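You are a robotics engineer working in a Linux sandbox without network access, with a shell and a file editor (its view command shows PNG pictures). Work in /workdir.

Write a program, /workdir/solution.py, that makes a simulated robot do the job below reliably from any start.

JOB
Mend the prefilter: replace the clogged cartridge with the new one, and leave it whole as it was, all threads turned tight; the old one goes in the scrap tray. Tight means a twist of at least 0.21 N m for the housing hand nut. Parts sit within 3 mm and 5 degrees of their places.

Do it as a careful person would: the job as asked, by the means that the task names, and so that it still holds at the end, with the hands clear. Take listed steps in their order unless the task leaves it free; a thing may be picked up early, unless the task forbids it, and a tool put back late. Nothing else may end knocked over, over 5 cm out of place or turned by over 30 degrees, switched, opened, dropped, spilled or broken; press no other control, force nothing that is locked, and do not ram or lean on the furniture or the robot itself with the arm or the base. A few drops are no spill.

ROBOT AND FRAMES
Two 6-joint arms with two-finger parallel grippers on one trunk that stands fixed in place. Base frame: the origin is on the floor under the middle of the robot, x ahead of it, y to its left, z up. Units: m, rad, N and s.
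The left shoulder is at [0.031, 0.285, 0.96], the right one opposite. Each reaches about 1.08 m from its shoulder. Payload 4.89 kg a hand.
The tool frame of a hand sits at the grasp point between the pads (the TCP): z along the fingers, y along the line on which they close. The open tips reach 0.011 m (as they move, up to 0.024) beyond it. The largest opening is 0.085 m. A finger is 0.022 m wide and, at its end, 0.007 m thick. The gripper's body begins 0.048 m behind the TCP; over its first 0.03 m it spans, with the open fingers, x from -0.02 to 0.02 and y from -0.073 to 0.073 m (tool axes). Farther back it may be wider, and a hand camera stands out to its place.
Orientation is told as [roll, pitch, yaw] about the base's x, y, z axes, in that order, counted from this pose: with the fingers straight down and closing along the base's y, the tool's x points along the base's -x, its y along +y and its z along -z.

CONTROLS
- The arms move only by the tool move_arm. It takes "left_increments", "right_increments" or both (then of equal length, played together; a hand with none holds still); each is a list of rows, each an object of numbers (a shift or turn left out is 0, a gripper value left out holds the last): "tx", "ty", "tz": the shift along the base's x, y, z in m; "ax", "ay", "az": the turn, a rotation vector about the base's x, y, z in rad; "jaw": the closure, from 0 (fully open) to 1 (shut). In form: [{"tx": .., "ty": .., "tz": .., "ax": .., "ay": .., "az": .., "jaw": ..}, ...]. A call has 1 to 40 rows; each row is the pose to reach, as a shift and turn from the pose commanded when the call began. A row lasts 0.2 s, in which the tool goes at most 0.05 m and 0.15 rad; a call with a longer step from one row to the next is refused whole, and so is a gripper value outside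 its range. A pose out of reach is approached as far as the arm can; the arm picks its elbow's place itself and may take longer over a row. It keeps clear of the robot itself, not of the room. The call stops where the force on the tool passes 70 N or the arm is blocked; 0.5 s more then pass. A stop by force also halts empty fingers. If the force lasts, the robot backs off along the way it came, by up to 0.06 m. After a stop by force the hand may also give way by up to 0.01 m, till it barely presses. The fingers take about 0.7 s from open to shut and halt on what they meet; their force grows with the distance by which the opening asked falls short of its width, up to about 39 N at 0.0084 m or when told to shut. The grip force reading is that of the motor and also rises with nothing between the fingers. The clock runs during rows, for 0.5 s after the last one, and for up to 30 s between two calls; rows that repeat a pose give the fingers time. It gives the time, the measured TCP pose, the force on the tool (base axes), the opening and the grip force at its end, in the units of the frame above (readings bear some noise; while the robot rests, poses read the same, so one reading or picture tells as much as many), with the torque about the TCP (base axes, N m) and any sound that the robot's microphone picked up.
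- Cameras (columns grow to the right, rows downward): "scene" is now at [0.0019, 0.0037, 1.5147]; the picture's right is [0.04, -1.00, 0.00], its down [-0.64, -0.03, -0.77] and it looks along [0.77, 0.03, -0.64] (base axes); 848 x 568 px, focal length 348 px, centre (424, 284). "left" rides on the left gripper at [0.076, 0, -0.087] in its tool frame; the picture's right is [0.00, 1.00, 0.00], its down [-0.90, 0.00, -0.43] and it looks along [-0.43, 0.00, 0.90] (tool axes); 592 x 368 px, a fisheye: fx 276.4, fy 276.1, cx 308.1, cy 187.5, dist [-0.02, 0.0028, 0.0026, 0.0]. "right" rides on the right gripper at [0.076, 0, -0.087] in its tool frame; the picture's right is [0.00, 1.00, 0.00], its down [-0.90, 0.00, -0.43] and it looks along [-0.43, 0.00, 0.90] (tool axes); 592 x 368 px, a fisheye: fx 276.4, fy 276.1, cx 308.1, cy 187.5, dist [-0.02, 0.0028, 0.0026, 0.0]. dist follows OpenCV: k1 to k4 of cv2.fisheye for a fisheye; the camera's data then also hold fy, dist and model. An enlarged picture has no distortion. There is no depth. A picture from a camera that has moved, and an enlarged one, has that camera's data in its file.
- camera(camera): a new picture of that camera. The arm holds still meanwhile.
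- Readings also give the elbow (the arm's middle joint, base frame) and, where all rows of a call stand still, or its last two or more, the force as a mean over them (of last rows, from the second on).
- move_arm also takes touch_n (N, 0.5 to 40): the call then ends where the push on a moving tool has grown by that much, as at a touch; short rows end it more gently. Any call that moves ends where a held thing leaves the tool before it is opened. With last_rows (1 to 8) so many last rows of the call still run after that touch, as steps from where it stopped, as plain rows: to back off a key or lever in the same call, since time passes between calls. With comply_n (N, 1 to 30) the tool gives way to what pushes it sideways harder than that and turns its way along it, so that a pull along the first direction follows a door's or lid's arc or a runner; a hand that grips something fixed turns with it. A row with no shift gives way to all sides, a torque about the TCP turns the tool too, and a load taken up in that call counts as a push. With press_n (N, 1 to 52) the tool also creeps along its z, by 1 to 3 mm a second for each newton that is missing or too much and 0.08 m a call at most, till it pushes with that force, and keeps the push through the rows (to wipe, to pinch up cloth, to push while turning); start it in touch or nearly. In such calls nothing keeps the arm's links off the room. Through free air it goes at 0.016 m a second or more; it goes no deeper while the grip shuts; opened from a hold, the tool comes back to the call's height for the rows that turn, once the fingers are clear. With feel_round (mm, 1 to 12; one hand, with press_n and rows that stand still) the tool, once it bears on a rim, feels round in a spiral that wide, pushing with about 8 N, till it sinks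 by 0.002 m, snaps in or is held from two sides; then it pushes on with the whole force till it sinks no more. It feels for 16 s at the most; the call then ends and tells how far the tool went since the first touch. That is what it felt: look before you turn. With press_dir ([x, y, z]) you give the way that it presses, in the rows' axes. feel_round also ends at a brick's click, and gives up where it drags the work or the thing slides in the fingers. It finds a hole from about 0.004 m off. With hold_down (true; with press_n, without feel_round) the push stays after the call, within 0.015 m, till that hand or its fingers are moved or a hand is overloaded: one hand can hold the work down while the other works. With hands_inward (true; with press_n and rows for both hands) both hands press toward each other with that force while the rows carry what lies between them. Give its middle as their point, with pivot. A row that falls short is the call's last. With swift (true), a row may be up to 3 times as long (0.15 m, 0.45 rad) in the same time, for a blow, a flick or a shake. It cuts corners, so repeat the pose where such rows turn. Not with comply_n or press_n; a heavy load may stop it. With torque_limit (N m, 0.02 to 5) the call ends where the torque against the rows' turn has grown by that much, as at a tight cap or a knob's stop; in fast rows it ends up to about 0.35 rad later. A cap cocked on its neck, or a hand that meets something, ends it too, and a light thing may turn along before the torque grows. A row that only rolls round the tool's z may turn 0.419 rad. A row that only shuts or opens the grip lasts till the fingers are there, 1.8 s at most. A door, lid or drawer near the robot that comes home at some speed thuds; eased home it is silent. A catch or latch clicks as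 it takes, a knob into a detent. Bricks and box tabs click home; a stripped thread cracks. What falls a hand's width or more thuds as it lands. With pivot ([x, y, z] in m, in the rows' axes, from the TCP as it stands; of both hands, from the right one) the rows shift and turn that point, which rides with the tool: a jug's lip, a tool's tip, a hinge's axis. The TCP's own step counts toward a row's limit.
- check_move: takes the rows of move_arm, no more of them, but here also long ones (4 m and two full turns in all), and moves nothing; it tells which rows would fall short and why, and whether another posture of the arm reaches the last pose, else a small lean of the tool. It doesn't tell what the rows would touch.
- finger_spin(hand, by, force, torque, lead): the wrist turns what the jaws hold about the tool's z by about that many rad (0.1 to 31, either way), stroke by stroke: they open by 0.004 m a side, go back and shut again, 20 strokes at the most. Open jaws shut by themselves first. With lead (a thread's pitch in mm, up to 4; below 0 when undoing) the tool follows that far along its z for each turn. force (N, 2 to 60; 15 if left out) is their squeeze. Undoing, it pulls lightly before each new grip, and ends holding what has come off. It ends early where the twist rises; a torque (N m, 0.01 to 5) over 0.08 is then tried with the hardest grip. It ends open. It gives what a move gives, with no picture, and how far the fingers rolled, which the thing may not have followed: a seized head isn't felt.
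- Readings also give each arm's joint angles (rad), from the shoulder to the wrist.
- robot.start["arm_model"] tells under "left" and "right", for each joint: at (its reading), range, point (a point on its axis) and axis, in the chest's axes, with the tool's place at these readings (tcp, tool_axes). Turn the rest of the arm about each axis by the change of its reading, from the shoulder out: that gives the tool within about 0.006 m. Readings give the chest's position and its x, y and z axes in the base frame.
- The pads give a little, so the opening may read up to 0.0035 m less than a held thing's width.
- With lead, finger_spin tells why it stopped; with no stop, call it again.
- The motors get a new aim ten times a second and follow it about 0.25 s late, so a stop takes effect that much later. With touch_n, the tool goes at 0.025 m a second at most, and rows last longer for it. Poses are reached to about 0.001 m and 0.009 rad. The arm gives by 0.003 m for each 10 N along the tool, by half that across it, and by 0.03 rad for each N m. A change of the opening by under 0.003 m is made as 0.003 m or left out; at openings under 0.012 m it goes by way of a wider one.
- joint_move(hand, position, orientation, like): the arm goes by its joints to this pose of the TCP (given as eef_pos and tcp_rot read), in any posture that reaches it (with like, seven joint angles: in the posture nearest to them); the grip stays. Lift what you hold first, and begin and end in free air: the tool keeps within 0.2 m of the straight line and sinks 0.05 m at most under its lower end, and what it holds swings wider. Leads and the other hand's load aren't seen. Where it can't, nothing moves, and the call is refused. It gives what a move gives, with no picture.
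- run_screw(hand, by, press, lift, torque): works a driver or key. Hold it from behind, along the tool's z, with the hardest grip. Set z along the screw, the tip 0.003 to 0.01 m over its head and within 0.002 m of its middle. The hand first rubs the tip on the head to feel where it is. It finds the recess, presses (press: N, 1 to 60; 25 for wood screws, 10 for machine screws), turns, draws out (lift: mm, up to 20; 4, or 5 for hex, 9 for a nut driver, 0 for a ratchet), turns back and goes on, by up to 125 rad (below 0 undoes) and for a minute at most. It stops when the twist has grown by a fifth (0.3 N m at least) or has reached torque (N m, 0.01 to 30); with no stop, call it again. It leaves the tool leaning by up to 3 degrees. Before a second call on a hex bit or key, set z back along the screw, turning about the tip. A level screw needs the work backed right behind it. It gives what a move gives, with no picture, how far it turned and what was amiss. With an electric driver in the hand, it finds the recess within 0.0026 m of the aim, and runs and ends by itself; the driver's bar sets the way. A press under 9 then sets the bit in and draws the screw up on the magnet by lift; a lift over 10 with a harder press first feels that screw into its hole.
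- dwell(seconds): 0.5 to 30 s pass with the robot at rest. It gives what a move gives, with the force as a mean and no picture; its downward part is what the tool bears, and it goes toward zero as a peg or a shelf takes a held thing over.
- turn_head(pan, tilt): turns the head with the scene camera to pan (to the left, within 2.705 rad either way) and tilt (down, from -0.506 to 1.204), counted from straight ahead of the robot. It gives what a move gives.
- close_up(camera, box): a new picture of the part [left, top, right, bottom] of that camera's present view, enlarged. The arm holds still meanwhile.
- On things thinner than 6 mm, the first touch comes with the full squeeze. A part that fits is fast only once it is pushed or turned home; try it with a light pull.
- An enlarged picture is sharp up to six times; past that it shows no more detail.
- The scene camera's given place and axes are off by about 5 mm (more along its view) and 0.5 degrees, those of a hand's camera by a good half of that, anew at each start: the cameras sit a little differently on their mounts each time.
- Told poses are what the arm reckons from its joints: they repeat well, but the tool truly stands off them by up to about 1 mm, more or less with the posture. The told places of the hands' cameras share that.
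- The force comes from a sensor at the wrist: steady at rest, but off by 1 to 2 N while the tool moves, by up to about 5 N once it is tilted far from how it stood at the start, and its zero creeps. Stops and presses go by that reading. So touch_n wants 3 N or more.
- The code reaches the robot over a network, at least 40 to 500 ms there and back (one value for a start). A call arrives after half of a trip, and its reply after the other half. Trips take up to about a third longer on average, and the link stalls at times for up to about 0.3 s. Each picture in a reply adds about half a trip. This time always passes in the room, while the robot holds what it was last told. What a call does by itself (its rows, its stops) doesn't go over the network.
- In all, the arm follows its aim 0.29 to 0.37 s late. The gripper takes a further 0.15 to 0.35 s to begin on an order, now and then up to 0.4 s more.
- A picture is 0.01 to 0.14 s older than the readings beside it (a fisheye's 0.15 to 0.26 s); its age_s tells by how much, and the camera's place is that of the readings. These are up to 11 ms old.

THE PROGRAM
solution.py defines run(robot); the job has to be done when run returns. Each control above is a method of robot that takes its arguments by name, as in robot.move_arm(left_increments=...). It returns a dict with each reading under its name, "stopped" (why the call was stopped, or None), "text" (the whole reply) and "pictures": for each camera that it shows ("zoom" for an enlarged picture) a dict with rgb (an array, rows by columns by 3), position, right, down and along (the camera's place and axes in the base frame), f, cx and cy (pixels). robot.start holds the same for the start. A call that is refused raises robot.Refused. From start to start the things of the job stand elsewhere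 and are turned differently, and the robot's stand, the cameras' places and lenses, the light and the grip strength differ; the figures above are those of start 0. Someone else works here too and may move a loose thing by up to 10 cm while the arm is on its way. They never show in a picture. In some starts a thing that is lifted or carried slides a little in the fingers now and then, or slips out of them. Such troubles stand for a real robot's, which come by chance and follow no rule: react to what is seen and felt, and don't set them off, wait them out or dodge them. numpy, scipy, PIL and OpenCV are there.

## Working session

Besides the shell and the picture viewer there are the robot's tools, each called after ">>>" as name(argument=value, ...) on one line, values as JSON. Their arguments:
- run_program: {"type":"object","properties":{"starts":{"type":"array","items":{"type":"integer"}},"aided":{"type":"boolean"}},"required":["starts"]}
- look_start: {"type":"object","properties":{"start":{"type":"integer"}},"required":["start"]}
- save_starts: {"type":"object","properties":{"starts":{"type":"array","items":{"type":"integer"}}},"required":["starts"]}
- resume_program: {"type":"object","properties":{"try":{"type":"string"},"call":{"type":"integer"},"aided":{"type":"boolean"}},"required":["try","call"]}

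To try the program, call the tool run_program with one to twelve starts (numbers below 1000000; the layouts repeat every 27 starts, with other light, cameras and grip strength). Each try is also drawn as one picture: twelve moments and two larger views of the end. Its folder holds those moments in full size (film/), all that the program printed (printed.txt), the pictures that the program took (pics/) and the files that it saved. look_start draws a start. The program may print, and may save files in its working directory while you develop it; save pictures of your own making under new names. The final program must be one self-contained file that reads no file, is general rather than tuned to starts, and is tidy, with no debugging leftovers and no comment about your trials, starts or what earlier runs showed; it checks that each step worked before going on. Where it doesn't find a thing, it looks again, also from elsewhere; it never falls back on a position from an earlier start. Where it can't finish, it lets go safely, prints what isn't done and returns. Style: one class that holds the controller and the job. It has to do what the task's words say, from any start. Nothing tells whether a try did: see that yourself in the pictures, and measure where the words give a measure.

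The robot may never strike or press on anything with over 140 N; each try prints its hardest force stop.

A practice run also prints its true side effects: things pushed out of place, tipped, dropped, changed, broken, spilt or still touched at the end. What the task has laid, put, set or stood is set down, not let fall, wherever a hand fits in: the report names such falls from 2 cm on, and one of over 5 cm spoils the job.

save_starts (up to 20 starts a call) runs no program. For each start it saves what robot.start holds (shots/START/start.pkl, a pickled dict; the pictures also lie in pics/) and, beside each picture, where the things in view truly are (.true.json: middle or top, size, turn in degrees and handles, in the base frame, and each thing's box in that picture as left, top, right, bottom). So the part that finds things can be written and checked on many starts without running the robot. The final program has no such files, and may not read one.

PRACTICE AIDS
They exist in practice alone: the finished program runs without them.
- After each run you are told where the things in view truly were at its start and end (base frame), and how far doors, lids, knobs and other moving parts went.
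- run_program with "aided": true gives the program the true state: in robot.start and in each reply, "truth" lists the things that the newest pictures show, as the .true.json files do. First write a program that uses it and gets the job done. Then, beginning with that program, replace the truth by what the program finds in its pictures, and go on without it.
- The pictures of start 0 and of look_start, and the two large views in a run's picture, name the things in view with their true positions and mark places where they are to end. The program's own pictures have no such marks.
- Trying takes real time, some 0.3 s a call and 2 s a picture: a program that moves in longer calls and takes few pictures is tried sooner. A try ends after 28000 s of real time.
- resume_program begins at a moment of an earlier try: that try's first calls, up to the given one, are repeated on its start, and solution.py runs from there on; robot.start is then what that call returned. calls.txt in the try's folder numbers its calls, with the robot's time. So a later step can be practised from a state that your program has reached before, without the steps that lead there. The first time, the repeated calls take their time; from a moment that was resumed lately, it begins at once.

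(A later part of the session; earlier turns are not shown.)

```bash
cd /workdir && cat build.sh && cmp dev/main.py dev/main_v13.py; cmp solution.py dev/main_v12.py; wc -l dev/main.py && sed -n 1,330p dev/main.py
```

```text
#!/bin/bash
cd /workdir
if [ "$1" = final ]; then cp dev/main.py solution.py; else cat dev/main.py dev/footer.py $1 > solution.py; fi
python3 -c "import ast;ast.parse(open('/workdir/solution.py').read())" && wc -l solution.py
1251 dev/main.py
"""Changes the cartridge of the prefilter.

The nut and the housing are taken off and stood on the bench, the clogged cartridge goes to the
scrap tray, and the new cartridge, the housing and the nut go back over the centre rod.
A part's pose is the middle of its top face and its axis, which points from foot to top.
"""
import itertools

import cv2
import numpy as np
from scipy.optimize import least_squares
from scipy.spatial.transform import Rotation
from scipy.stats import siegelslopes

UP = np.array([0.0, 0.0, 1.0])
HANDS = ("left", "right")
NUT, HOUSING, OLD, NEW = "hand nut", "housing", "clogged cartridge", "new cartridge"

# body: length of the wide part; seat: height of the top over the bench when fitted; grip: how far from
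# an end it is gripped; back: how far the TCP stays behind that point; rings, bores, roots: radius and
# depth of the circular edges on the mantle, on the end faces and round the foot of a collar;
# tilts: the ways it can rest on the bench; colour: of its outline; side: of its mantle.
CARTRIDGE = dict(radius=0.0216, height=0.064, body=0.064, seat=0.098, grip=0.018, back=0.008,
                 rings=[(0.0218, 0.0), (0.0218, 0.008), (0.0218, 0.056), (0.0218, 0.064)],
                 bores=[(0.0046, 0.0), (0.008, 0.064)], tilts=(0.0, np.pi / 2, np.pi))
PARTS = {
    NUT: dict(radius=0.0163, height=0.019, body=0.011, seat=0.131, grip=0.005, back=0.0132,
              rings=[(0.01575, 0.0), (0.016, 0.011)], bores=[(0.0043, 0.0), (0.008, 0.0186), (0.0043, 0.019)],
              roots=[(0.008, 0.012)],
              tilts=(0.0, 0.82, np.pi / 2, np.pi), colour="dark", side="dark"),
    HOUSING: dict(radius=0.0288, height=0.078, body=0.078, seat=0.112, grip=0.020, back=0.008,
                  rings=[(0.0288, 0.0), (0.0288, 0.0046), (0.0288, 0.078)], bores=[(0.0045, 0.0), (0.0255, 0.078)],
                  tilts=(0.0, np.pi / 2, np.pi), colour="blue", side="blue"),
    OLD: dict(CARTRIDGE, colour="soiled", side="brown"),
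    NEW: dict(CARTRIDGE, colour="white", side="white"),
}
ROD_TIP = 0.128         # over the bench
THREAD_LENGTH = 0.0085  # the nut rides this far over its seat before the thread takes it
CUP_RADIUS, CUP_RIM = 0.036, 0.041
TRAY_FLOOR, TRAY_RIM = 0.004, 0.030
LEAFLET_HEIGHT, LEAFLET_SLOPE = 0.27, 0.5
PITCH = 0.00125
STROKE = 5.4            # rad, one sweep of the wrist
TWIST = 0.40            # N m, about twice what counts as tight
GOOD_FIT = 0.54         # share of a part's edges that a picture has to show
SURE_FIT = 0.75         # with this share, no better fit is sought
ATTEMPTS = 10           # at each step

OPENING = 0.085
FINGER_WIDTH = 0.022
FINGER_TIP = 0.0217     # beyond the TCP, with the jaws half open
ARM_BASE = {"left": np.array([0.06, 0.42, 0.96]), "right": np.array([0.06, -0.42, 0.96])}
OUTWARD = {"left": 1.0, "right": -1.0}
ARM_SPAN, WRIST_SIDE, WRIST_LINK, TOOL_LENGTH = 0.808, 0.134, 0.100, 0.242
STRETCH = 0.008         # further reach, with the elbow straight, for poses that are only passed through
MOST_LEAN, MOST_ROLL = 0.95, 2.75
WRIST_RADII = (0.06, 0.06, 0.075)
MOST_ASIDE = 0.54       # the wrist joints stay this near the filter, and so off the walls
HEADROOM = 0.055        # the TCP travels at least this far over the rod
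DIP = 0.07              # the nut travels this much lower away from the rod, so that it has less far to fall
CARRY_PACE = 0.012      # m in a row, with a part in the hand
DRAG = 0.035            # how far a wedged part is drawn out
SLIDE = 0.034           # the farthest a part can slide down and stay in the fingers
LEANS = (0.0, 0.08, 0.16, 0.26, 0.4, 0.52, 0.65, 0.8, -0.2, -0.4, -0.65, -0.8, -0.92)
YAWS = np.arange(60) * np.pi / 30
BEARINGS = np.c_[np.cos(YAWS), np.sin(YAWS), np.zeros_like(YAWS)]


def unit(vector):
    return vector / (np.linalg.norm(vector, axis=-1, keepdims=True) + 1e-12)


def ramp(value, low, high):
    return np.clip((value - low) / (high - low), 0.0, 1.0)


def apart(a, b):
    """Level distance between points."""
    return np.linalg.norm((a - b)[..., :2], axis=-1)


def grid(centre, spans, step):
    ticks = [np.arange(-round(span / step), round(span / step) + 1) * step for span in spans]
    return centre + np.stack(np.meshgrid(*ticks, indexing="ij"), -1)


def attitude(yaw, lean):
    """Tool axes with the fingers closing level and leaning from plumb towards the direction yaw."""
    return Rotation.from_euler("ZY", [yaw, -lean]).as_matrix() @ np.diag([-1.0, 1.0, -1.0])


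def yaw_of(frame):
    return np.arctan2(-frame[0, 1], frame[1, 1])


def is_vertical(axis):
    return abs(axis[2]) > 0.95


def extent(part, top, axis):
    """Heights of the lowest and the highest point of a part."""
    ends = top[2] - np.array([0.0, PARTS[part]["height"] * axis[2]])
    rim = PARTS[part]["radius"] * np.hypot(*axis[:2])
    return ends.min() - rim, ends.max() + rim


def tilt_of(axis):
    return np.arccos(np.clip(axis[2], -1.0, 1.0))


def resting_tilt(part, axis):
    return min(PARTS[part]["tilts"], key=lambda tilt: abs(tilt - tilt_of(axis)))


def rest_height(part, tilt):
    """Height of the top's middle over the floor on which the part rests with this tilt."""
    circles = PARTS[part]["rings"] + PARTS[part]["bores"]
    return max(depth * np.cos(tilt) + radius * np.sin(tilt) for radius, depth in circles)


def grips(part, axis):
    """The tool's yaws and the depth from the top for each way to grip a part: round its mantle, or by its ends."""
    spec = PARTS[part]
    depths = (spec["grip"], spec["body"] - spec["grip"])
    depths = depths[:1] if axis[2] > 0.5 else depths[1:] if axis[2] < -0.5 else depths
    if is_vertical(axis):
        return [(YAWS, depths[0])]
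    heading = np.arctan2(axis[1], axis[0])
    ways = [([heading + turn], depth) for turn in (0.0, np.pi) for depth in depths]
    if abs(axis[2]) < 0.2:
        ways += [([heading + turn], spec["height"] / 2) for turn in (np.pi / 2, -np.pi / 2)]
    return ways


def grip_point(part, top, axis, frame, depth):
    """Where the TCP goes to grip a part at this depth, with the finger tips clear of the floor."""
    position = top - depth * axis - PARTS[part]["back"] * frame[:, 2]
    tips = position[2] + FINGER_TIP * frame[2, 2] - 0.5 * FINGER_WIDTH * abs(frame[2, 0])
    return position + max(top[2] - rest_height(part, tilt_of(axis)) + 0.002 - tips, 0.0) * UP


def by_ends(axis):
    """Whether the fingers close on the end faces of a part that has this axis in the tool's axes."""
    return abs(axis[1]) > 0.7


def grip_width(part, axis):
    return PARTS[part]["height"] if by_ends(axis) else 2 * PARTS[part]["radius"]


def open_width(part, axis):
    return min(grip_width(part, axis) + 0.018, OPENING)


def slide_room(part):
    return min(SLIDE, PARTS[part]["body"])


def finger_balls(width):
    """The two fingers at this opening, as balls in the tool's axes: x, y, z, radius."""
    finger = np.array([(0.006, width / 2 + 0.003, 0.016, 0.006), (-0.006, width / 2 + 0.003, 0.016, 0.006),
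                       (0.0, width / 2 + 0.003, -0.002, 0.012), (0.0, width / 2 + 0.012, -0.026, 0.016),
                       (0.0, width / 2 + 0.024, -0.03, 0.016), (0.0, 0.05, -0.062, 0.025)])
    return np.vstack([finger, finger * [1, -1, 1, 1]])


def hand_balls(width):
    """The fingers, the gripper's body, its camera and the camera's line of sight."""
    return np.array([*finger_balls(width),
                     (0.0, 0.0, -0.09, 0.04), (0.0, 0.0, -0.15, 0.05), (-0.04, 0.0, -0.105, 0.028),
                     (0.08, 0.0, -0.097, 0.033), (0.045, 0.0, -0.12, 0.03),
                     (0.05, 0.0, -0.054, 0.005), (0.025, 0.0, -0.022, 0.005)])


class PrefilterJob:
    def __init__(self, robot):
        self.robot = robot
        self.readings = dict(robot.start)
        self.lenses = {name: (robot.start["pictures"][name], self.mount(name)) for name in ("scene", *HANDS)}
        self.camera_errors = {name: np.zeros(3) for name in self.lenses}
        self.base = None        # the point of the bench top under the rod
        self.pipes = None       # their direction
        self.tray = None        # corners of its rim
        self.bench = None       # points of the bench top, the free room round each, and its distance from the edge
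        self.leaflet = []       # points along its foot
        self.places = {}        # part -> (top, axis) as last seen
        self.held = None        # (hand, part, top and axis in the tool's axes)
        self.swivel = 0.0       # how far the housing has been turned about its axis
        self.upset = set()      # parts that have fallen, and may be any way up
        self.snags = []         # tool poses that have not worked in the present step
        self.missed = {part: [] for part in PARTS}  # sightings that a hand could not confirm

    # ------------------------------------------------------------------ moving

    def call(self, control, **arguments):
        reply = getattr(self.robot, control)(**arguments)
        self.readings.update(reply)
        return reply

    def pose(self, hand):
        turn = Rotation.from_euler("xyz", self.readings[hand + "_tcp_rot"]).as_matrix()
        return np.array(self.readings[hand + "_eef_pos"]), turn @ attitude(0.0, 0.0)

    def snag(self, hand, trouble):
        """Notes that the hand's pose has not worked, so that the next plan prefers another; gives the error."""
        self.snags.append(self.pose(hand))
        return RuntimeError(trouble)

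    def play(self, hand, steps, first=(), **options):
        """Runs rows of (shift, turn); tells whether the call was stopped."""
        rows = [dict(zip(("tx", "ty", "tz", "ax", "ay", "az"), map(float, step))) for step in steps]
        stopped = self.call("move_arm", **{hand + "_increments": [*first, *rows]}, **options)["stopped"]
        if self.held and "left the tool" in (stopped or ""):
            part, self.held = self.held[1], None
            self.upset.add(part)
            raise RuntimeError(f"the {part} has slipped out of the fingers")
        return bool(stopped)

    def move(self, hand, position, frame=None, pace=0.035, **options):
        """A straight move that starts and ends softly; tells whether it was stopped."""
        here, now = self.pose(hand)
        turn = np.zeros(3) if frame is None else Rotation.from_matrix(frame @ now.T).as_rotvec()
        pace = CARRY_PACE if self.held else pace
        count = int(max(np.linalg.norm(position - here) / pace, np.linalg.norm(turn) / 0.105)) + 1
        share = np.linspace(0.0, 1.0, min(count, 38) + 1)[1:]
        share = share - 0.35 * np.sin(2 * np.pi * share) / (2 * np.pi)
        return self.play(hand, np.outer([*share, 1.0, 1.0], np.r_[position - here, turn]), **options)

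    def go(self, hand, position, frame=None, pace=0.035, within=0.012):
        """A move through free air that has to arrive; corrects until it is within the tolerance."""
        for _ in range(3):
            if self.move(hand, position, frame, pace):
                raise RuntimeError(f"the {hand} arm was stopped: {self.readings['stopped']}")
            miss = np.linalg.norm(self.pose(hand)[0] - position)
            if miss < within:
                return
        if miss > max(within, 0.003):
            raise RuntimeError(f"the {hand} arm falls {miss * 1000:.0f} mm short")

    def feel_to(self, hand, position, force):
        """A slow move that ends at a touch; gives how far short of its aim it ended."""
        here = self.pose(hand)[0]
        count = int(np.linalg.norm(position - here) / 0.02) + 1
        share = [*np.arange(1, count + 1) / count, 1.0]
        self.play(hand, np.outer(share, np.r_[position - here, 0, 0, 0]), touch_n=force)
        return (position - self.pose(hand)[0]) @ unit(position - here)

    def set_jaws(self, hand, width):
        self.play(hand, [], first=[{"jaw": max(0.0, 1.0 - width / OPENING)}])

    def rise(self, hand, height):
        here = self.pose(hand)[0]
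        if here[2] < height - 0.003:
            self.go(hand, np.r_[here[:2], height], pace=0.025)

    def travel(self, hand, position, frame):
        """Up, and then across to over the position, clear of the rod; wide turns are made plumb."""
        here, now = self.pose(hand)
        heights = max(self.travel_height(now), self.travel_height(frame)) - self.dips(here, position)
        self.rise(hand, heights[0])
        here, goal = self.pose(hand)[0], np.r_[position[:2], max(heights[1], position[2])]
        yaws = yaw_of(now), yaw_of(frame)
        spare, roll, _ = self.wrist(hand, here, attitude(yaws[0], 0.0))
        turn = self.wrist(hand, goal, attitude(yaws[1], 0.0))[1] - roll
        if abs(turn) > 1.5:
            here += 1.3 * min(spare, 0.0) * unit((here - ARM_BASE[hand]) * [1, 1, 0])
            here[1] = self.base[1] + np.clip(here[1] - self.base[1], 0.16 - MOST_ASIDE, MOST_ASIDE - 0.16)
            shares = np.linspace(0.0, 1.0, int(abs(turn) / 2.6) + 2)
            for share in shares[1:] if is_vertical(now[:, 2]) else shares:
                self.go(hand, here, attitude(yaws[0] + share * turn, 0.0), within=0.15)
        self.go(hand, goal, frame)

    def travel_height(self, frame):
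        held = self.held
        lowest = extent(held[1], frame @ held[2], frame @ held[3])[0] - slide_room(held[1]) if held else 0.0
        return self.base[2] + ROD_TIP + max(-lowest, HEADROOM)

    def dips(self, start, end):
        """How far the two ends of a way lie under the travel height: the nut's way slopes down from the rod."""
        distances = apart(np.array([start, end]), self.base)
        sloping = self.held and self.held[1] == NUT and distances.min() < 0.012
        return DIP * ramp(distances, 0.012, 0.125) if sloping else np.zeros(2)

    def rest(self):
        """Takes the hands aside, out of the scene camera's view of the bench."""
        for hand in HANDS:
            aside = ARM_BASE[hand] + [0.45, -0.03 * OUTWARD[hand], 0.16]
            if np.linalg.norm(self.pose(hand)[0] - aside) > 0.02:
                if self.base is None:
                    self.go(hand, aside, attitude(0.0, 0.0))
                else:
                    self.travel(hand, aside, attitude(0.0, 0.0))

    # ------------------------------------------------------------------ planning

    @staticmethod
    def wrist(hand, position, frame):
        """Spare reach of the arm at a tool pose, the roll of its last joint, and where its three wrist joints are."""
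        centre = position - TOOL_LENGTH * frame[:, 2] - ARM_BASE[hand]
        heading = np.arctan2(centre[1], centre[0]) + OUTWARD[hand] * np.arcsin(WRIST_SIDE / np.hypot(*centre[:2]))
        normal = np.array([-np.sin(heading), np.cos(heading), 0.0])
        link = unit(np.cross(frame[:, 2], normal))
        joint = centre - WRIST_LINK * link - (centre @ normal) * normal
        joints = ARM_BASE[hand] + [centre, centre - WRIST_LINK * link, joint]
        return ARM_SPAN - np.linalg.norm(joint), np.arctan2(link @ -frame[:, 1], link @ -frame[:, 0]), joints

    def obstacles(self, but):
        """What stands on the bench, as upright cylinders: x, y, height of the top, radius."""
        things = [(self.base + CUP_RIM * UP, CUP_RADIUS)]
        for along in np.linspace(-1.0, 1.0, 11):
            things.append((self.base + 0.073 * along * self.pipes + 0.031 * UP, 0.009))
            for across in np.linspace(-0.036, 0.036, 7)[:, None] * np.cross(UP, self.pipes):
                things.append((self.base + 0.046 * along * self.pipes + across + 0.008 * UP, 0.01))
        for height in np.geomspace(0.01, LEAFLET_HEIGHT, 10):
            things += [(foot + [LEAFLET_SLOPE * height, 0.0, height], 0.003) for foot in self.leaflet]
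        if not self.on_rod(but):
            things.append((self.base + ROD_TIP * UP, 0.005))
        for part, (top, axis) in self.places.items():
            if part != but and not (self.on_rod(part) and self.on_rod(but)):
                ends = (top, top - PARTS[part]["height"] * axis)
                things += [(np.r_[end[:2], extent(part, top, axis)[1]], PARTS[part]["radius"]) for end in ends]
        for a, b in zip(self.tray, np.roll(self.tray, 1, 0)):
            things += [(point, 0.004) for point in np.linspace(a, b, 15)]
        return np.array([[*top, radius] for top, radius in things])

    def clearance(self, position, frame, width, joints, things):
        """The least gaps from the gripper and the wrist, taken as a set of balls, to the things and to the bench."""
        balls = hand_balls(width)
        centres, radii = np.vstack([position + balls[:, :3] @ frame.T, joints]), np.r_[balls[:, 3], WRIST_RADII]
        beside = np.maximum(apart(centres[:, None], things[:, :3]) - things[:, 3], 0.0)
```

```bash
cd /workdir && sed -n 330,760p dev/main.py
```

```text
        beside = np.maximum(apart(centres[:, None], things[:, :3]) - things[:, 3], 0.0)
        above = np.maximum(centres[:, 2:] - things[:, 2], 0.0)
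        return (np.hypot(beside, above).min(1) - radii).min(), (centres[:, 2] - radii).min() - self.base[2]

    def best_pose(self, hand, part, poses, width, things):
        """Of tool poses (cost, position, frame), the most plumb, free and comfortable one that the arm reaches."""
        high = self.base[2] + ROD_TIP + max(PARTS[part]["height"] + slide_room(part) - 0.008, HEADROOM)
        best = (np.inf, None, None)
        for cost, position, frame in poses:
            lean = tilt_of(-frame[:, 2])
            spare, roll, joints = self.wrist(hand, position, frame)
            if lean > MOST_LEAN or np.abs(joints[:, 1] - self.base[1]).max() > MOST_ASIDE:
                continue
            spare = min(spare, self.wrist(hand, np.r_[position[:2], high], frame)[0] + STRETCH)
            cost += abs(roll) + 3 * lean * (1 + lean) + ramp(spare, 0.04, 0.0)
            cost += sum(4 * ramp(np.linalg.norm(frame - axes), 0.8, 0.3)
                        for place, axes in self.snags if apart(place, position) < 0.02)
            if cost < best[0] and spare > 0 and abs(roll) < MOST_ROLL:
                gap, over_bench = self.clearance(position, frame, width, joints, things)
                cost += 3 * ramp(gap, 0.015, 0.0) + 500 * max(-gap, 0.0)
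                if cost < best[0] and gap > -0.003 and over_bench > 0.0:
                    best = (cost, position, frame)
        return best

    def stance(self, hand, part, hold, top, tilt, things, wanted_yaw=None):
        """The best tool pose with the part, held as given, at top; a tilted part shows its top to the robot."""
        point, axis = hold
        if by_ends(axis):
            leans = (0.0, 0.4, -0.4) if tilt == np.pi / 2 else ()
        else:
            leans = {np.arctan2(-axis[0], -axis[2]) + turn for turn in (tilt, -tilt)}
        poses = []
        for frame in itertools.starmap(attitude, itertools.product(YAWS, leans)):
            level = frame @ axis * [1, 1, 0]
            cost = 8 * (np.sin(tilt) + level @ unit(top - ARM_BASE[hand]))
            if wanted_yaw is not None:
                cost += 6 * abs(np.sin((yaw_of(frame) - wanted_yaw) / 2))
            poses.append((cost, top + 0.5 * PARTS[part]["body"] * level - frame @ point, frame))
        return self.best_pose(hand, part, poses, open_width(part, axis), things)

    def plan_grip(self, part, goal=None, tilt=0.0, hands=HANDS, leans=LEANS):
        """The hand, tool axes and depth of the grip that best takes the part to its goal, or else to a free spot."""
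        top, axis = self.places[part]
        things = self.obstacles(part)
        best = (np.inf, None)
        for hand in hands:
            spot, drawback = self.free_spot(hand, part)
            place, drawback = (spot + rest_height(part, tilt) * UP, drawback) if goal is None else (goal, 0.0)
            for lean, (yaws, depth) in itertools.product(leans, grips(part, axis)):
                frames = [attitude(yaw, lean) for yaw in yaws]
                poses = [(30 * depth, grip_point(part, top, axis, frame, depth), frame) for frame in frames]
                cost, position, frame = self.best_pose(hand, part, poses, open_width(part, frames[0].T @ axis), things)
                if cost < best[0]:
                    hold = (frame.T @ (top - position), frame.T @ axis)
                    cost += self.stance(hand, part, hold, place, tilt, things)[0]
                    cost += apart(top, ARM_BASE[hand]) + apart(top, place) + 2 * drawback
                    if cost < best[0]:
                        best = (cost, (hand, frame, depth))
        return best[1]

    def on_rod(self, part):
        return part in self.places and apart(self.places[part][0], self.base) < 0.012

    def nearer_hand(self):
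        return min(HANDS, key=lambda hand: apart(self.base, ARM_BASE[hand]))

    def seat(self, part):
        return self.base + PARTS[part]["seat"] * UP

    def free_spot(self, hand, part):
        """A roomy place on the bench, near the filter and far from the edge, and how far it falls short of that."""
        points, room, inland = self.bench
        room = room - PARTS[part]["radius"]
        drawback = 8 * np.maximum(0.05 - room, 0.0) + 3 * np.maximum(0.2 - inland, 0.0) + 10 * (room < 0.02)
        for name in {hand, self.nearer_hand()} if part == NUT else {hand}:
            drawback += 20 * np.maximum(apart(points, ARM_BASE[name]) - 0.83, 0.0)
        drawback += 10 * (apart(points, self.base) > MOST_ASIDE - 0.14)
        best = np.argmin(drawback + apart(points, self.base))
        return points[best], drawback[best]

    # ------------------------------------------------------------------ pictures

    def mount(self, camera):
        return (np.zeros(3), np.eye(3)) if camera == "scene" else self.pose(camera)

    def lens(self, camera):
        """The data that a picture of this camera would have now."""
        view, (origin, axes) = self.lenses[camera]
        position, frame = self.mount(camera)
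        turn = frame @ axes.T
        return dict(view, position=position + turn @ (view["position"] - origin),
                    **{name: turn @ view[name] for name in ("right", "down", "along")})

    def look(self, camera, points=None):
        """A picture, enlarged round the points if any are given, with the camera's known error taken out."""
        if points is None:
            view = self.call("camera", camera=camera)["pictures"][camera]
            self.lenses[camera] = (view, self.mount(camera))
        else:
            lens = self.lens(camera)
            pixels = self.project(lens, points).reshape(-1, 2)
            size = np.array(lens["rgb"].shape[1::-1])
            low = np.clip(pixels.min(0), 0, size - 60)
            high = np.clip(pixels.max(0), low + 50, size)
            view = self.call("close_up", camera=camera, box=[int(edge) for edge in (*low, *high)])["pictures"]["zoom"]
        error = self.mount(camera)[1] @ self.camera_errors[camera]
        return dict(view, position=view["position"] - error, colours=self.colours(view["rgb"]))

    def calibrate(self, camera, seen, known):
        """Learns the camera's error from a point whose place is known."""
        self.camera_errors[camera] += self.mount(camera)[1].T @ (seen - known)

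    @staticmethod
    def project(view, points):
        ray = np.asarray(points) - view["position"]
        x, y, z = ray @ view["right"], ray @ view["down"], ray @ view["along"]
        if view.get("model") == "fisheye":
            off = np.hypot(x, y) + 1e-9
            angle = np.arctan2(off, z)
            scale = angle * np.polyval([*view["dist"][::-1], 1.0], angle * angle) / off
        else:
            scale = 1.0 / np.maximum(z, 1e-3)
        return np.stack([view["cx"] - 0.5 + view["f"] * x * scale,
                         view["cy"] - 0.5 + view.get("fy", view["f"]) * y * scale], -1)

    @staticmethod
    def sample(image, pixels):
        flat = np.clip(pixels, -9, 9999).reshape(-1, 2).astype(np.float32)
        padded = np.pad(flat, ((0, 1024 - len(flat) % 1024), (0, 0))).reshape(-1, 1024, 2)
        values = cv2.remap(image, padded, None, cv2.INTER_LINEAR, borderValue=0).reshape(-1, *image.shape[2:])
        return values[:len(flat)].reshape(pixels.shape[:-1] + image.shape[2:])

    def shows(self, view, colour, points):
        return self.sample(view["colours"][colour], self.project(view, points))

    @staticmethod
    def colours(rgb):
        """How much each pixel looks like each material; the green bench sets the white balance."""
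        rgb = cv2.GaussianBlur(rgb.astype(np.float32), (0, 0), 0.8) + 6.0
        red, blue = np.log(rgb[..., 0] / rgb[..., 1]), np.log(rgb[..., 2] / rgb[..., 1])
        light = rgb.max(-1)
        greenish = (red < -0.12) & (red > -0.55) & (blue < 0.02) & (blue > -0.35) & (light > 70)
        level, tint = 180.0, -0.28
        if greenish.mean() > 0.01:
            level, tint = np.median(light[greenish]), np.median(red[greenish])
        light = light / level
        not_green = ramp(red - tint, 0.08, 0.16)
        if level > 225:  # an overexposed bench pales to white, but unlike the leaflet it bears no print
            blank = (not_green < 0.5) | (rgb[..., 1] > 250) & (blue - red > -0.015)
            not_green *= 1 - cv2.morphologyEx(blank.astype(np.uint8), cv2.MORPH_OPEN, np.ones((31, 31)))
        pale = ramp(red, 0.3, 0.2) * ramp(blue, -0.5, -0.4) * ramp(blue, 0.2, 0.1)
        maps = dict(
            bench=(1 - not_green) * ramp(red - tint, -0.35, -0.25) * ramp(blue, 0.08, 0.02) * ramp(light, 0.4, 0.55),
            blue=ramp(blue, 0.10, 0.22) * ramp(blue - red, 0.15, 0.3),
            red=ramp(red, 0.35, 0.55) * ramp(blue, -0.45, -0.3),
            white=not_green * pale * ramp(light, 0.35, 0.5),
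            brown=ramp(red, 0.15, 0.3) * ramp(blue + 0.2 * red, -0.08, -0.18),
            copper=ramp(red, 0.15, 0.3) * ramp(blue, -0.35, -0.5) * ramp(light, 0.4, 0.6),
            dark=ramp(light, 0.62, 0.48) * ramp(np.abs(blue - red), 0.4, 0.25) * ramp(red, 0.4, 0.25))
        maps["soiled"] = np.maximum(maps["white"], maps["brown"])
        return {name: values.astype(np.float32) for name, values in maps.items()}

    @staticmethod
    def outline(eye, tops, axes, radius, length):
        """Points round the silhouettes of cylinders: top arc, side, foot arc, side."""
        rise = np.sum((eye - tops) * axes, -1, keepdims=True)
        level = eye - tops - rise * axes
        half = np.arccos(np.minimum(radius / (np.linalg.norm(level, axis=-1, keepdims=True) + 1e-9), 1.0))
        s = (np.arange(6) + 0.5) / 6
        near, far = half * (2 * s - 1), half + 2 * (np.pi - half) * s
        angle = np.concatenate([np.where(rise > 0, far, near), -half + 0 * s,
                                np.where(rise < -length, far, near), half + 0 * s], -1)[..., None]
        depth = np.concatenate([0 * s, s, 1 + 0 * s, s])[:, None] * length
        radial = np.cos(angle) * unit(level)[:, None] + np.sin(angle) * np.cross(axes, unit(level))[:, None]
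        return tops[:, None] + radius * radial - depth * axes[:, None]

    def match(self, view, part, tops, axes, margin):
        """The pose, among those given, whose silhouette has the part's colour inside and not outside."""
        spec = PARTS[part]
        tops, axes = (array.reshape(-1, 3) for array in np.broadcast_arrays(tops, axes))
        towards = unit(view["position"] - tops)
        rims = tops + spec["radius"] * unit(towards - np.sum(towards * axes, -1, keepdims=True) * axes)
        mantle = rims - np.array([0.25, 0.5, 0.75])[:, None, None] * spec["body"] * axes
        likely = (self.shows(view, spec["side"], mantle).max(0) > 0.3) | (part == NUT)  # a low mantle may be hidden
        if not likely.any():
            return tops[0], axes[0], 0.0
        tops, axes = tops[likely], axes[likely]

        def likeness(grow):
            radius, length = spec["radius"] + grow, spec["body"] + 2 * grow
            points = self.outline(view["position"], tops + grow * axes, axes, radius, length)
            return self.shows(view, spec["colour"], points).mean(-1)

        scores = 0.7 * likeness(-margin) + 0.3 * likeness(-0.4 * min(spec["radius"], spec["body"])) - likeness(margin)
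        best = np.argmax(scores)
        return tops[best], axes[best], scores[best]

    def edges(self, eye, spec, tops, axes):
        """Points on the edges of a part in these poses, the edges' directions, and which of them the eye sees."""
        rise = np.sum((eye - tops) * axes, -1, keepdims=True)
        level = eye - tops - rise * axes
        distance = np.linalg.norm(level, axis=-1, keepdims=True) + 1e-9
        rows = []
        for radius, depth in spec["rings"] + spec["bores"] + spec.get("roots", []):
            count = 36 if radius > 0.25 * spec["radius"] else 16
            angle = (np.arange(count) + 0.5) * 2 * np.pi / count
            facing = (rise > 0.01) if depth == 0 else (rise < -depth - 0.01) & (depth >= spec["body"])
            near = np.cos(angle) > radius / distance
            if (radius, depth) in spec["rings"]:
                seen = facing | near
            else:
                seen = facing & (near | ((radius, depth) in spec["bores"]))
            rows.append(np.broadcast_arrays(angle, radius, depth, False, seen))
        count = int(spec["body"] / 0.004) + 1
        angle = np.arccos(np.minimum(spec["radius"] / distance, 1.0)) * np.repeat([-1, 1], count)
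        depth = np.tile(np.arange(count) + 0.5, 2) * spec["body"] / count
        rows.append(np.broadcast_arrays(angle, spec["radius"], depth, True, distance > spec["radius"]))
        angle, radius, depth, wall, seen = (np.concatenate(column, -1)[..., None] for column in zip(*rows))
        axes, towards = axes[:, None], unit(level)[:, None]
        aside = np.cross(axes, towards)
        points = tops[:, None] + radius * (np.cos(angle) * towards + np.sin(angle) * aside) - depth * axes
        if self.base is not None:
            seen[(apart(points, self.base) < CUP_RADIUS) & (points[..., 2] < self.base[2] + CUP_RIM)] = False
        return points, np.where(wall, axes, np.cos(angle) * aside - np.sin(angle) * towards), seen[..., 0]

    @staticmethod
    def gradients(rgb, blur):
        """The structure tensor of a picture: xx, xy and yy at each pixel."""
        down, right = np.gradient(np.log(cv2.GaussianBlur(rgb.astype(np.float32), (0, 0), blur) + 20), axis=(0, 1))
        return np.stack([(right * right).sum(-1), (right * down).sum(-1), (down * down).sum(-1)], -1)

    def trace(self, view, points, directions):
        """Edge points in the picture, and the edges' normals there."""
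        pixels = self.project(view, points)
        return pixels, unit(self.project(view, points + 1e-4 * directions) - pixels)[..., ::-1] * [1, -1]

    def contrast(self, tensor, pixels, normals):
        """How much more the picture changes along the normals than across them."""
        xx, xy, yy = np.moveaxis(self.sample(tensor, pixels), -1, 0)
        x, y = np.moveaxis(normals, -1, 0)
        return (xx - yy) * (x * x - y * y) + 4 * xy * x * y

    def rate(self, view, spec, tops, axes):
        """For each pose, the share of the part's edges that run along edges of the picture."""
        tensor = self.gradients(view["rgb"], 2.0)
        tensor /= tensor[..., :1] + tensor[..., 2:] + 0.012 ** 2
        scores = []
        for first in range(0, len(tops), 2000):
            batch = slice(first, first + 2000)
            points, directions, seen = self.edges(view["position"], spec, tops[batch], axes[batch])
            along = self.contrast(tensor, *self.trace(view, points, directions)) * seen
            scores.append(along.sum(-1) / np.maximum(seen.sum(-1), 20))
        return np.concatenate(scores)

    def snap(self, tensor, pixels, normals, reach):
        """The likeliest edge of the picture within reach of each pixel, and whether there is one."""
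        steps = np.arange(-reach, reach + 0.1, 0.5)
        normal = normals[:, None]
        line = pixels[:, None] + steps[:, None] * normal
        sharp = np.mean([self.contrast(tensor, line + k * normal[..., ::-1] * [1, -1], normal) for k in (-2, 0, 2)], 0)
        sharp = np.sqrt(np.maximum(sharp, 0.0))
        peak = (sharp >= np.roll(sharp, 1, 1)) & (sharp > np.roll(sharp, -1, 1))
        peak &= (sharp > 0.008) & (np.abs(steps) < reach)
        merit = peak * np.sqrt(sharp) * np.exp(-0.85 * (steps / reach) ** 2)
        best = np.clip(merit.argmax(1), 1, len(steps) - 2)
        a, b, c = (sharp[np.arange(len(best)), best + k] for k in (-1, 0, 1))
        offset = steps[best] + 0.25 * (a - c) / np.minimum(a - 2 * b + c, -1e-9)
        return pixels + offset[:, None] * normals, merit.max(1) > 0

    def refine(self, view, tensor, spec, top, axis, freedom):
        """Draws a pose onto the picture's edges along the rows of freedom (shift, turn); gives it with its support."""
        def moved(q):
            return top + (q @ freedom)[:3], Rotation.from_rotvec((q @ freedom)[3:])

        def misses(q):
            place, turn = moved(q)
            return np.sum((self.project(view, place + turn.apply(local)) - found) * normals, -1)[good]

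        q = np.zeros(len(freedom))
        for reach in (5.0, 3.0, 2.5):
            place, turn = moved(q)
            edges = self.edges(view["position"], spec, place[None], turn.apply(axis)[None])
            points, directions, seen = (array[0] for array in edges)
            local = turn.inv().apply(points - place)
            pixels, normals = self.trace(view, points, directions)
            found, good = self.snap(tensor, pixels, normals, reach)
            good &= seen
            if good.sum() < 10:
                return top, axis, 0.0
            q = least_squares(lambda q: np.r_[misses(q), 0.5 * q], q, loss="cauchy", f_scale=0.7).x
        place, turn = moved(q)
        return place, turn.apply(axis), np.exp(-0.5 * misses(q) ** 2).sum() / seen.sum()

    def fit(self, view, part, tops, axes, freedom):
        """Refines the best few of the poses given; gives the top, the axis and the quality of the best."""
        spec = PARTS[part]
        tops, axes = (array.reshape(-1, 3) for array in np.broadcast_arrays(tops, axes))
        scores = self.rate(view, spec, tops, axes)
        tensor = self.gradients(view["rgb"], 1.0)
        fits = []
        for _ in range(5):
            best = np.argmax(scores)
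            fits.append(self.refine(view, tensor, spec, tops[best], axes[best], freedom))
            unlike = np.linalg.norm(tops - tops[best], axis=1) + 0.03 * np.linalg.norm(axes - axes[best], axis=1)
            scores[unlike < 0.003] = -1
        tops, axes, support = map(np.array, zip(*fits))
        quality = (support + self.rate(view, spec, tops, axes)) / 2
        best = np.argmax(quality)
        return tops[best], axes[best], quality[best]

    def close_look(self, camera, part, top, axis, margin):
        spec = PARTS[part]
        ends = top - np.outer([0.0, spec["body"]], axis)
        spans = 1.2 * (spec["radius"] * np.sqrt(np.maximum(1 - axis * axis, 0.0)) + margin)
        return self.look(camera, np.array([ends + step for step in np.vstack([np.diag(spans), -np.diag(spans)])]))

    def inspect(self, camera, part, top, axis, spans, swings=(0.0, 0.0, 0.0)):
        """Fits a part that is within spans along, and swings about, the base's axes of a pose."""
        view = self.close_look(camera, part, top, axis, max(spans) + 0.004)
        half = 0.5 * PARTS[part]["body"]
        axes = Rotation.from_rotvec(grid(np.zeros(3), swings, 0.06).reshape(-1, 3)).apply(axis)
        step = 0.001 if len(axes) < 12 else 0.002
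        tops = grid(top - half * axis, spans, step).reshape(-1, 1, 3) + half * axes
        return self.fit(view, part, tops, axes, np.diag([*spans, *[0.1 * any(swings)] * 3]))

    def measure(self, hand, part, top, axis, spans, swings=(0.0, 0.0, 0.0), least=GOOD_FIT):
        *pose, quality = self.inspect(hand, part, top, axis, spans, swings)
        if quality < least:
            self.missed[part].append(top)
            raise self.snag(hand, f"the {hand} camera does not find the {part} where it should be")
        return pose

    def inspect_hold(self):
        """Checks that the part is still in the fingers, and measures how it sits there."""
        hand, part, point, axis = self.held
        self.check_hold()
        position, frame = self.pose(hand)
        slide = slide_room(part)
        top, axis = position + frame @ point - 0.4 * slide * UP, frame @ axis
        view = self.close_look(hand, part, top, axis, 0.018)
        shifts = grid(np.zeros(3), (0.012, 0.0, 0.008 + 0.4 * slide), 0.001).reshape(-1, 3) @ frame.T
        turns = Rotation.from_rotvec(np.linspace(-0.32, 0.32, 17)[:, None] * frame[:, 1]).apply(axis)
        freedom = np.zeros((4, 6))
        freedom[:3, :3], freedom[3, 3:] = frame.T * [[0.01], [0.001], [0.01]], 0.1 * frame[:, 1]
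        best = GOOD_FIT
        for aside in np.outer([0.0, 0.001, -0.001, 0.002, -0.002], frame[:, 1]):
            seen, turned, quality = self.fit(view, part, top + aside + shifts[:, None], turns, freedom)
            if quality > best:
                best, self.held = quality, (hand, part, frame.T @ (seen - position), frame.T @ turned)
            if best > SURE_FIT:
                break

    def check_hold(self):
        hand, part, _, axis = self.held
        if abs(self.readings[hand + "_grip_width"] - grip_width(part, axis) + 0.0015) > 0.004:
            raise RuntimeError(f"the {part} is not in the fingers")

    # ------------------------------------------------------------------ finding things

    def spot_filter(self):
        """The housing's top as the scene camera sees it, or None."""
        view = self.look("scene")
        _, _, stats, middles = cv2.connectedComponentsWithStats((view["colours"]["blue"] > 0.5).astype(np.uint8))
        tops = [np.zeros((0, 3))]
        for u, v in middles[1:][stats[1:, cv2.CC_STAT_AREA] > 60]:
            ray = unit((u - view["cx"]) * view["right"] + (v - view["cy"]) * view["down"] + view["f"] * view["along"])
            line = view["position"] + np.arange(0.7, 1.5, 0.02)[:, None] * ray + 0.04 * UP
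            line = line[(line[:, 0] < 1.15) & (np.abs(line[:, 1]) < 0.6) & (line[:, 2] < 1.05)]
            tops += [grid(point, (0.0, 0.006, 0.009), 0.003).reshape(-1, 3) for point in line]
        tops = np.vstack(tops)
        for _ in range(3):
            if not len(tops):
                break
            guess = self.match(view, HOUSING, tops, UP, 0.004)[0]
            zoom = self.close_look("scene", HOUSING, guess, UP, 0.04)
            nearby = self.along_ray(zoom, guess, 0.3, 0.03, 0.0013)
            top, _, quality = self.fit(zoom, HOUSING, nearby, UP, 0.03 * np.eye(6)[:3])
            if quality > GOOD_FIT:
                return top
            tops = tops[np.linalg.norm(self.project(view, tops) - self.project(view, guess), axis=1) > 12]
        return None

    @staticmethod
    def along_ray(view, point, depth, width, step):
        """Points round the line of sight through a point."""
        line = point + np.arange(-depth, depth, 10 * step)[:, None] * unit(point - view["position"])
        return grid(line[:, None, None, None], (0.0, 0.6 * width, width), step)

    def find_filter(self):
        """Finds the filter from the head, then measures it with a hand: two opposite views and a touch."""
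        self.rest()
        self.base = None
        for pan in (0.0, 0.35, -0.35):
            self.call("turn_head", pan=pan, tilt=0.75)
            rough = self.spot_filter()
            if rough is not None:
                break
        else:
            raise RuntimeError("the filter is not to be seen")
        self.base = rough - PARTS[HOUSING]["seat"] * UP
        hand = self.nearer_hand()
        self.set_jaws(hand, 0.044)
        nearer = -0.05 * unit((rough - ARM_BASE[hand]) * [1, 1, 0])
        self.travel(hand, self.seat(NUT) + nearer + 0.1 * UP, self.plumb(hand, 0.0))
        nearby = self.along_ray(self.lens("scene"), rough, 0.06, 0.03, 0.0015)
        top = self.match(self.look(hand), HOUSING, nearby, UP, 0.002)[0]
        top = self.measure(hand, HOUSING, top, UP, (0.014, 0.014, 0.02))[0] + PARTS[NUT]["height"] * UP
        sights = []
        for roll in (-np.pi / 2, np.pi / 2):
            self.base = top - PARTS[NUT]["seat"] * UP
            self.roll_to(hand, roll)
            self.go(hand, top + 0.038 * UP)
            sights.append(self.measure(hand, NUT, top, UP, (0.012, 0.012, 0.008))[0])
        top = np.mean(sights, 0)
        self.go(hand, top + 0.02 * UP, within=0.001)
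        if self.feel_to(hand, top - 0.01 * UP, 4.0) < 0.002:
            raise RuntimeError("the fingers do not feel the housing")
        lid = np.r_[top[:2], self.pose(hand)[0][2] - FINGER_TIP]
        self.go(hand, top + 0.038 * UP)
        self.base = lid - PARTS[HOUSING]["seat"] * UP
        self.calibrate(hand, sights[1], self.seat(NUT))
        self.calibrate("scene", rough, lid)
        self.places = {part: (self.seat(part), UP) for part in (OLD, HOUSING, NUT)}
        return True

    def calibrate_other_hand(self):
        """Shows the filter, whose place is known by now, to the other hand's camera: from above, then close by."""
        self.survey(NUT)
        plan = self.plan_grip(HOUSING, hands=[hand for hand in HANDS if not self.camera_errors[hand].any()])
        if plan:
            hand, frame, _ = plan
```

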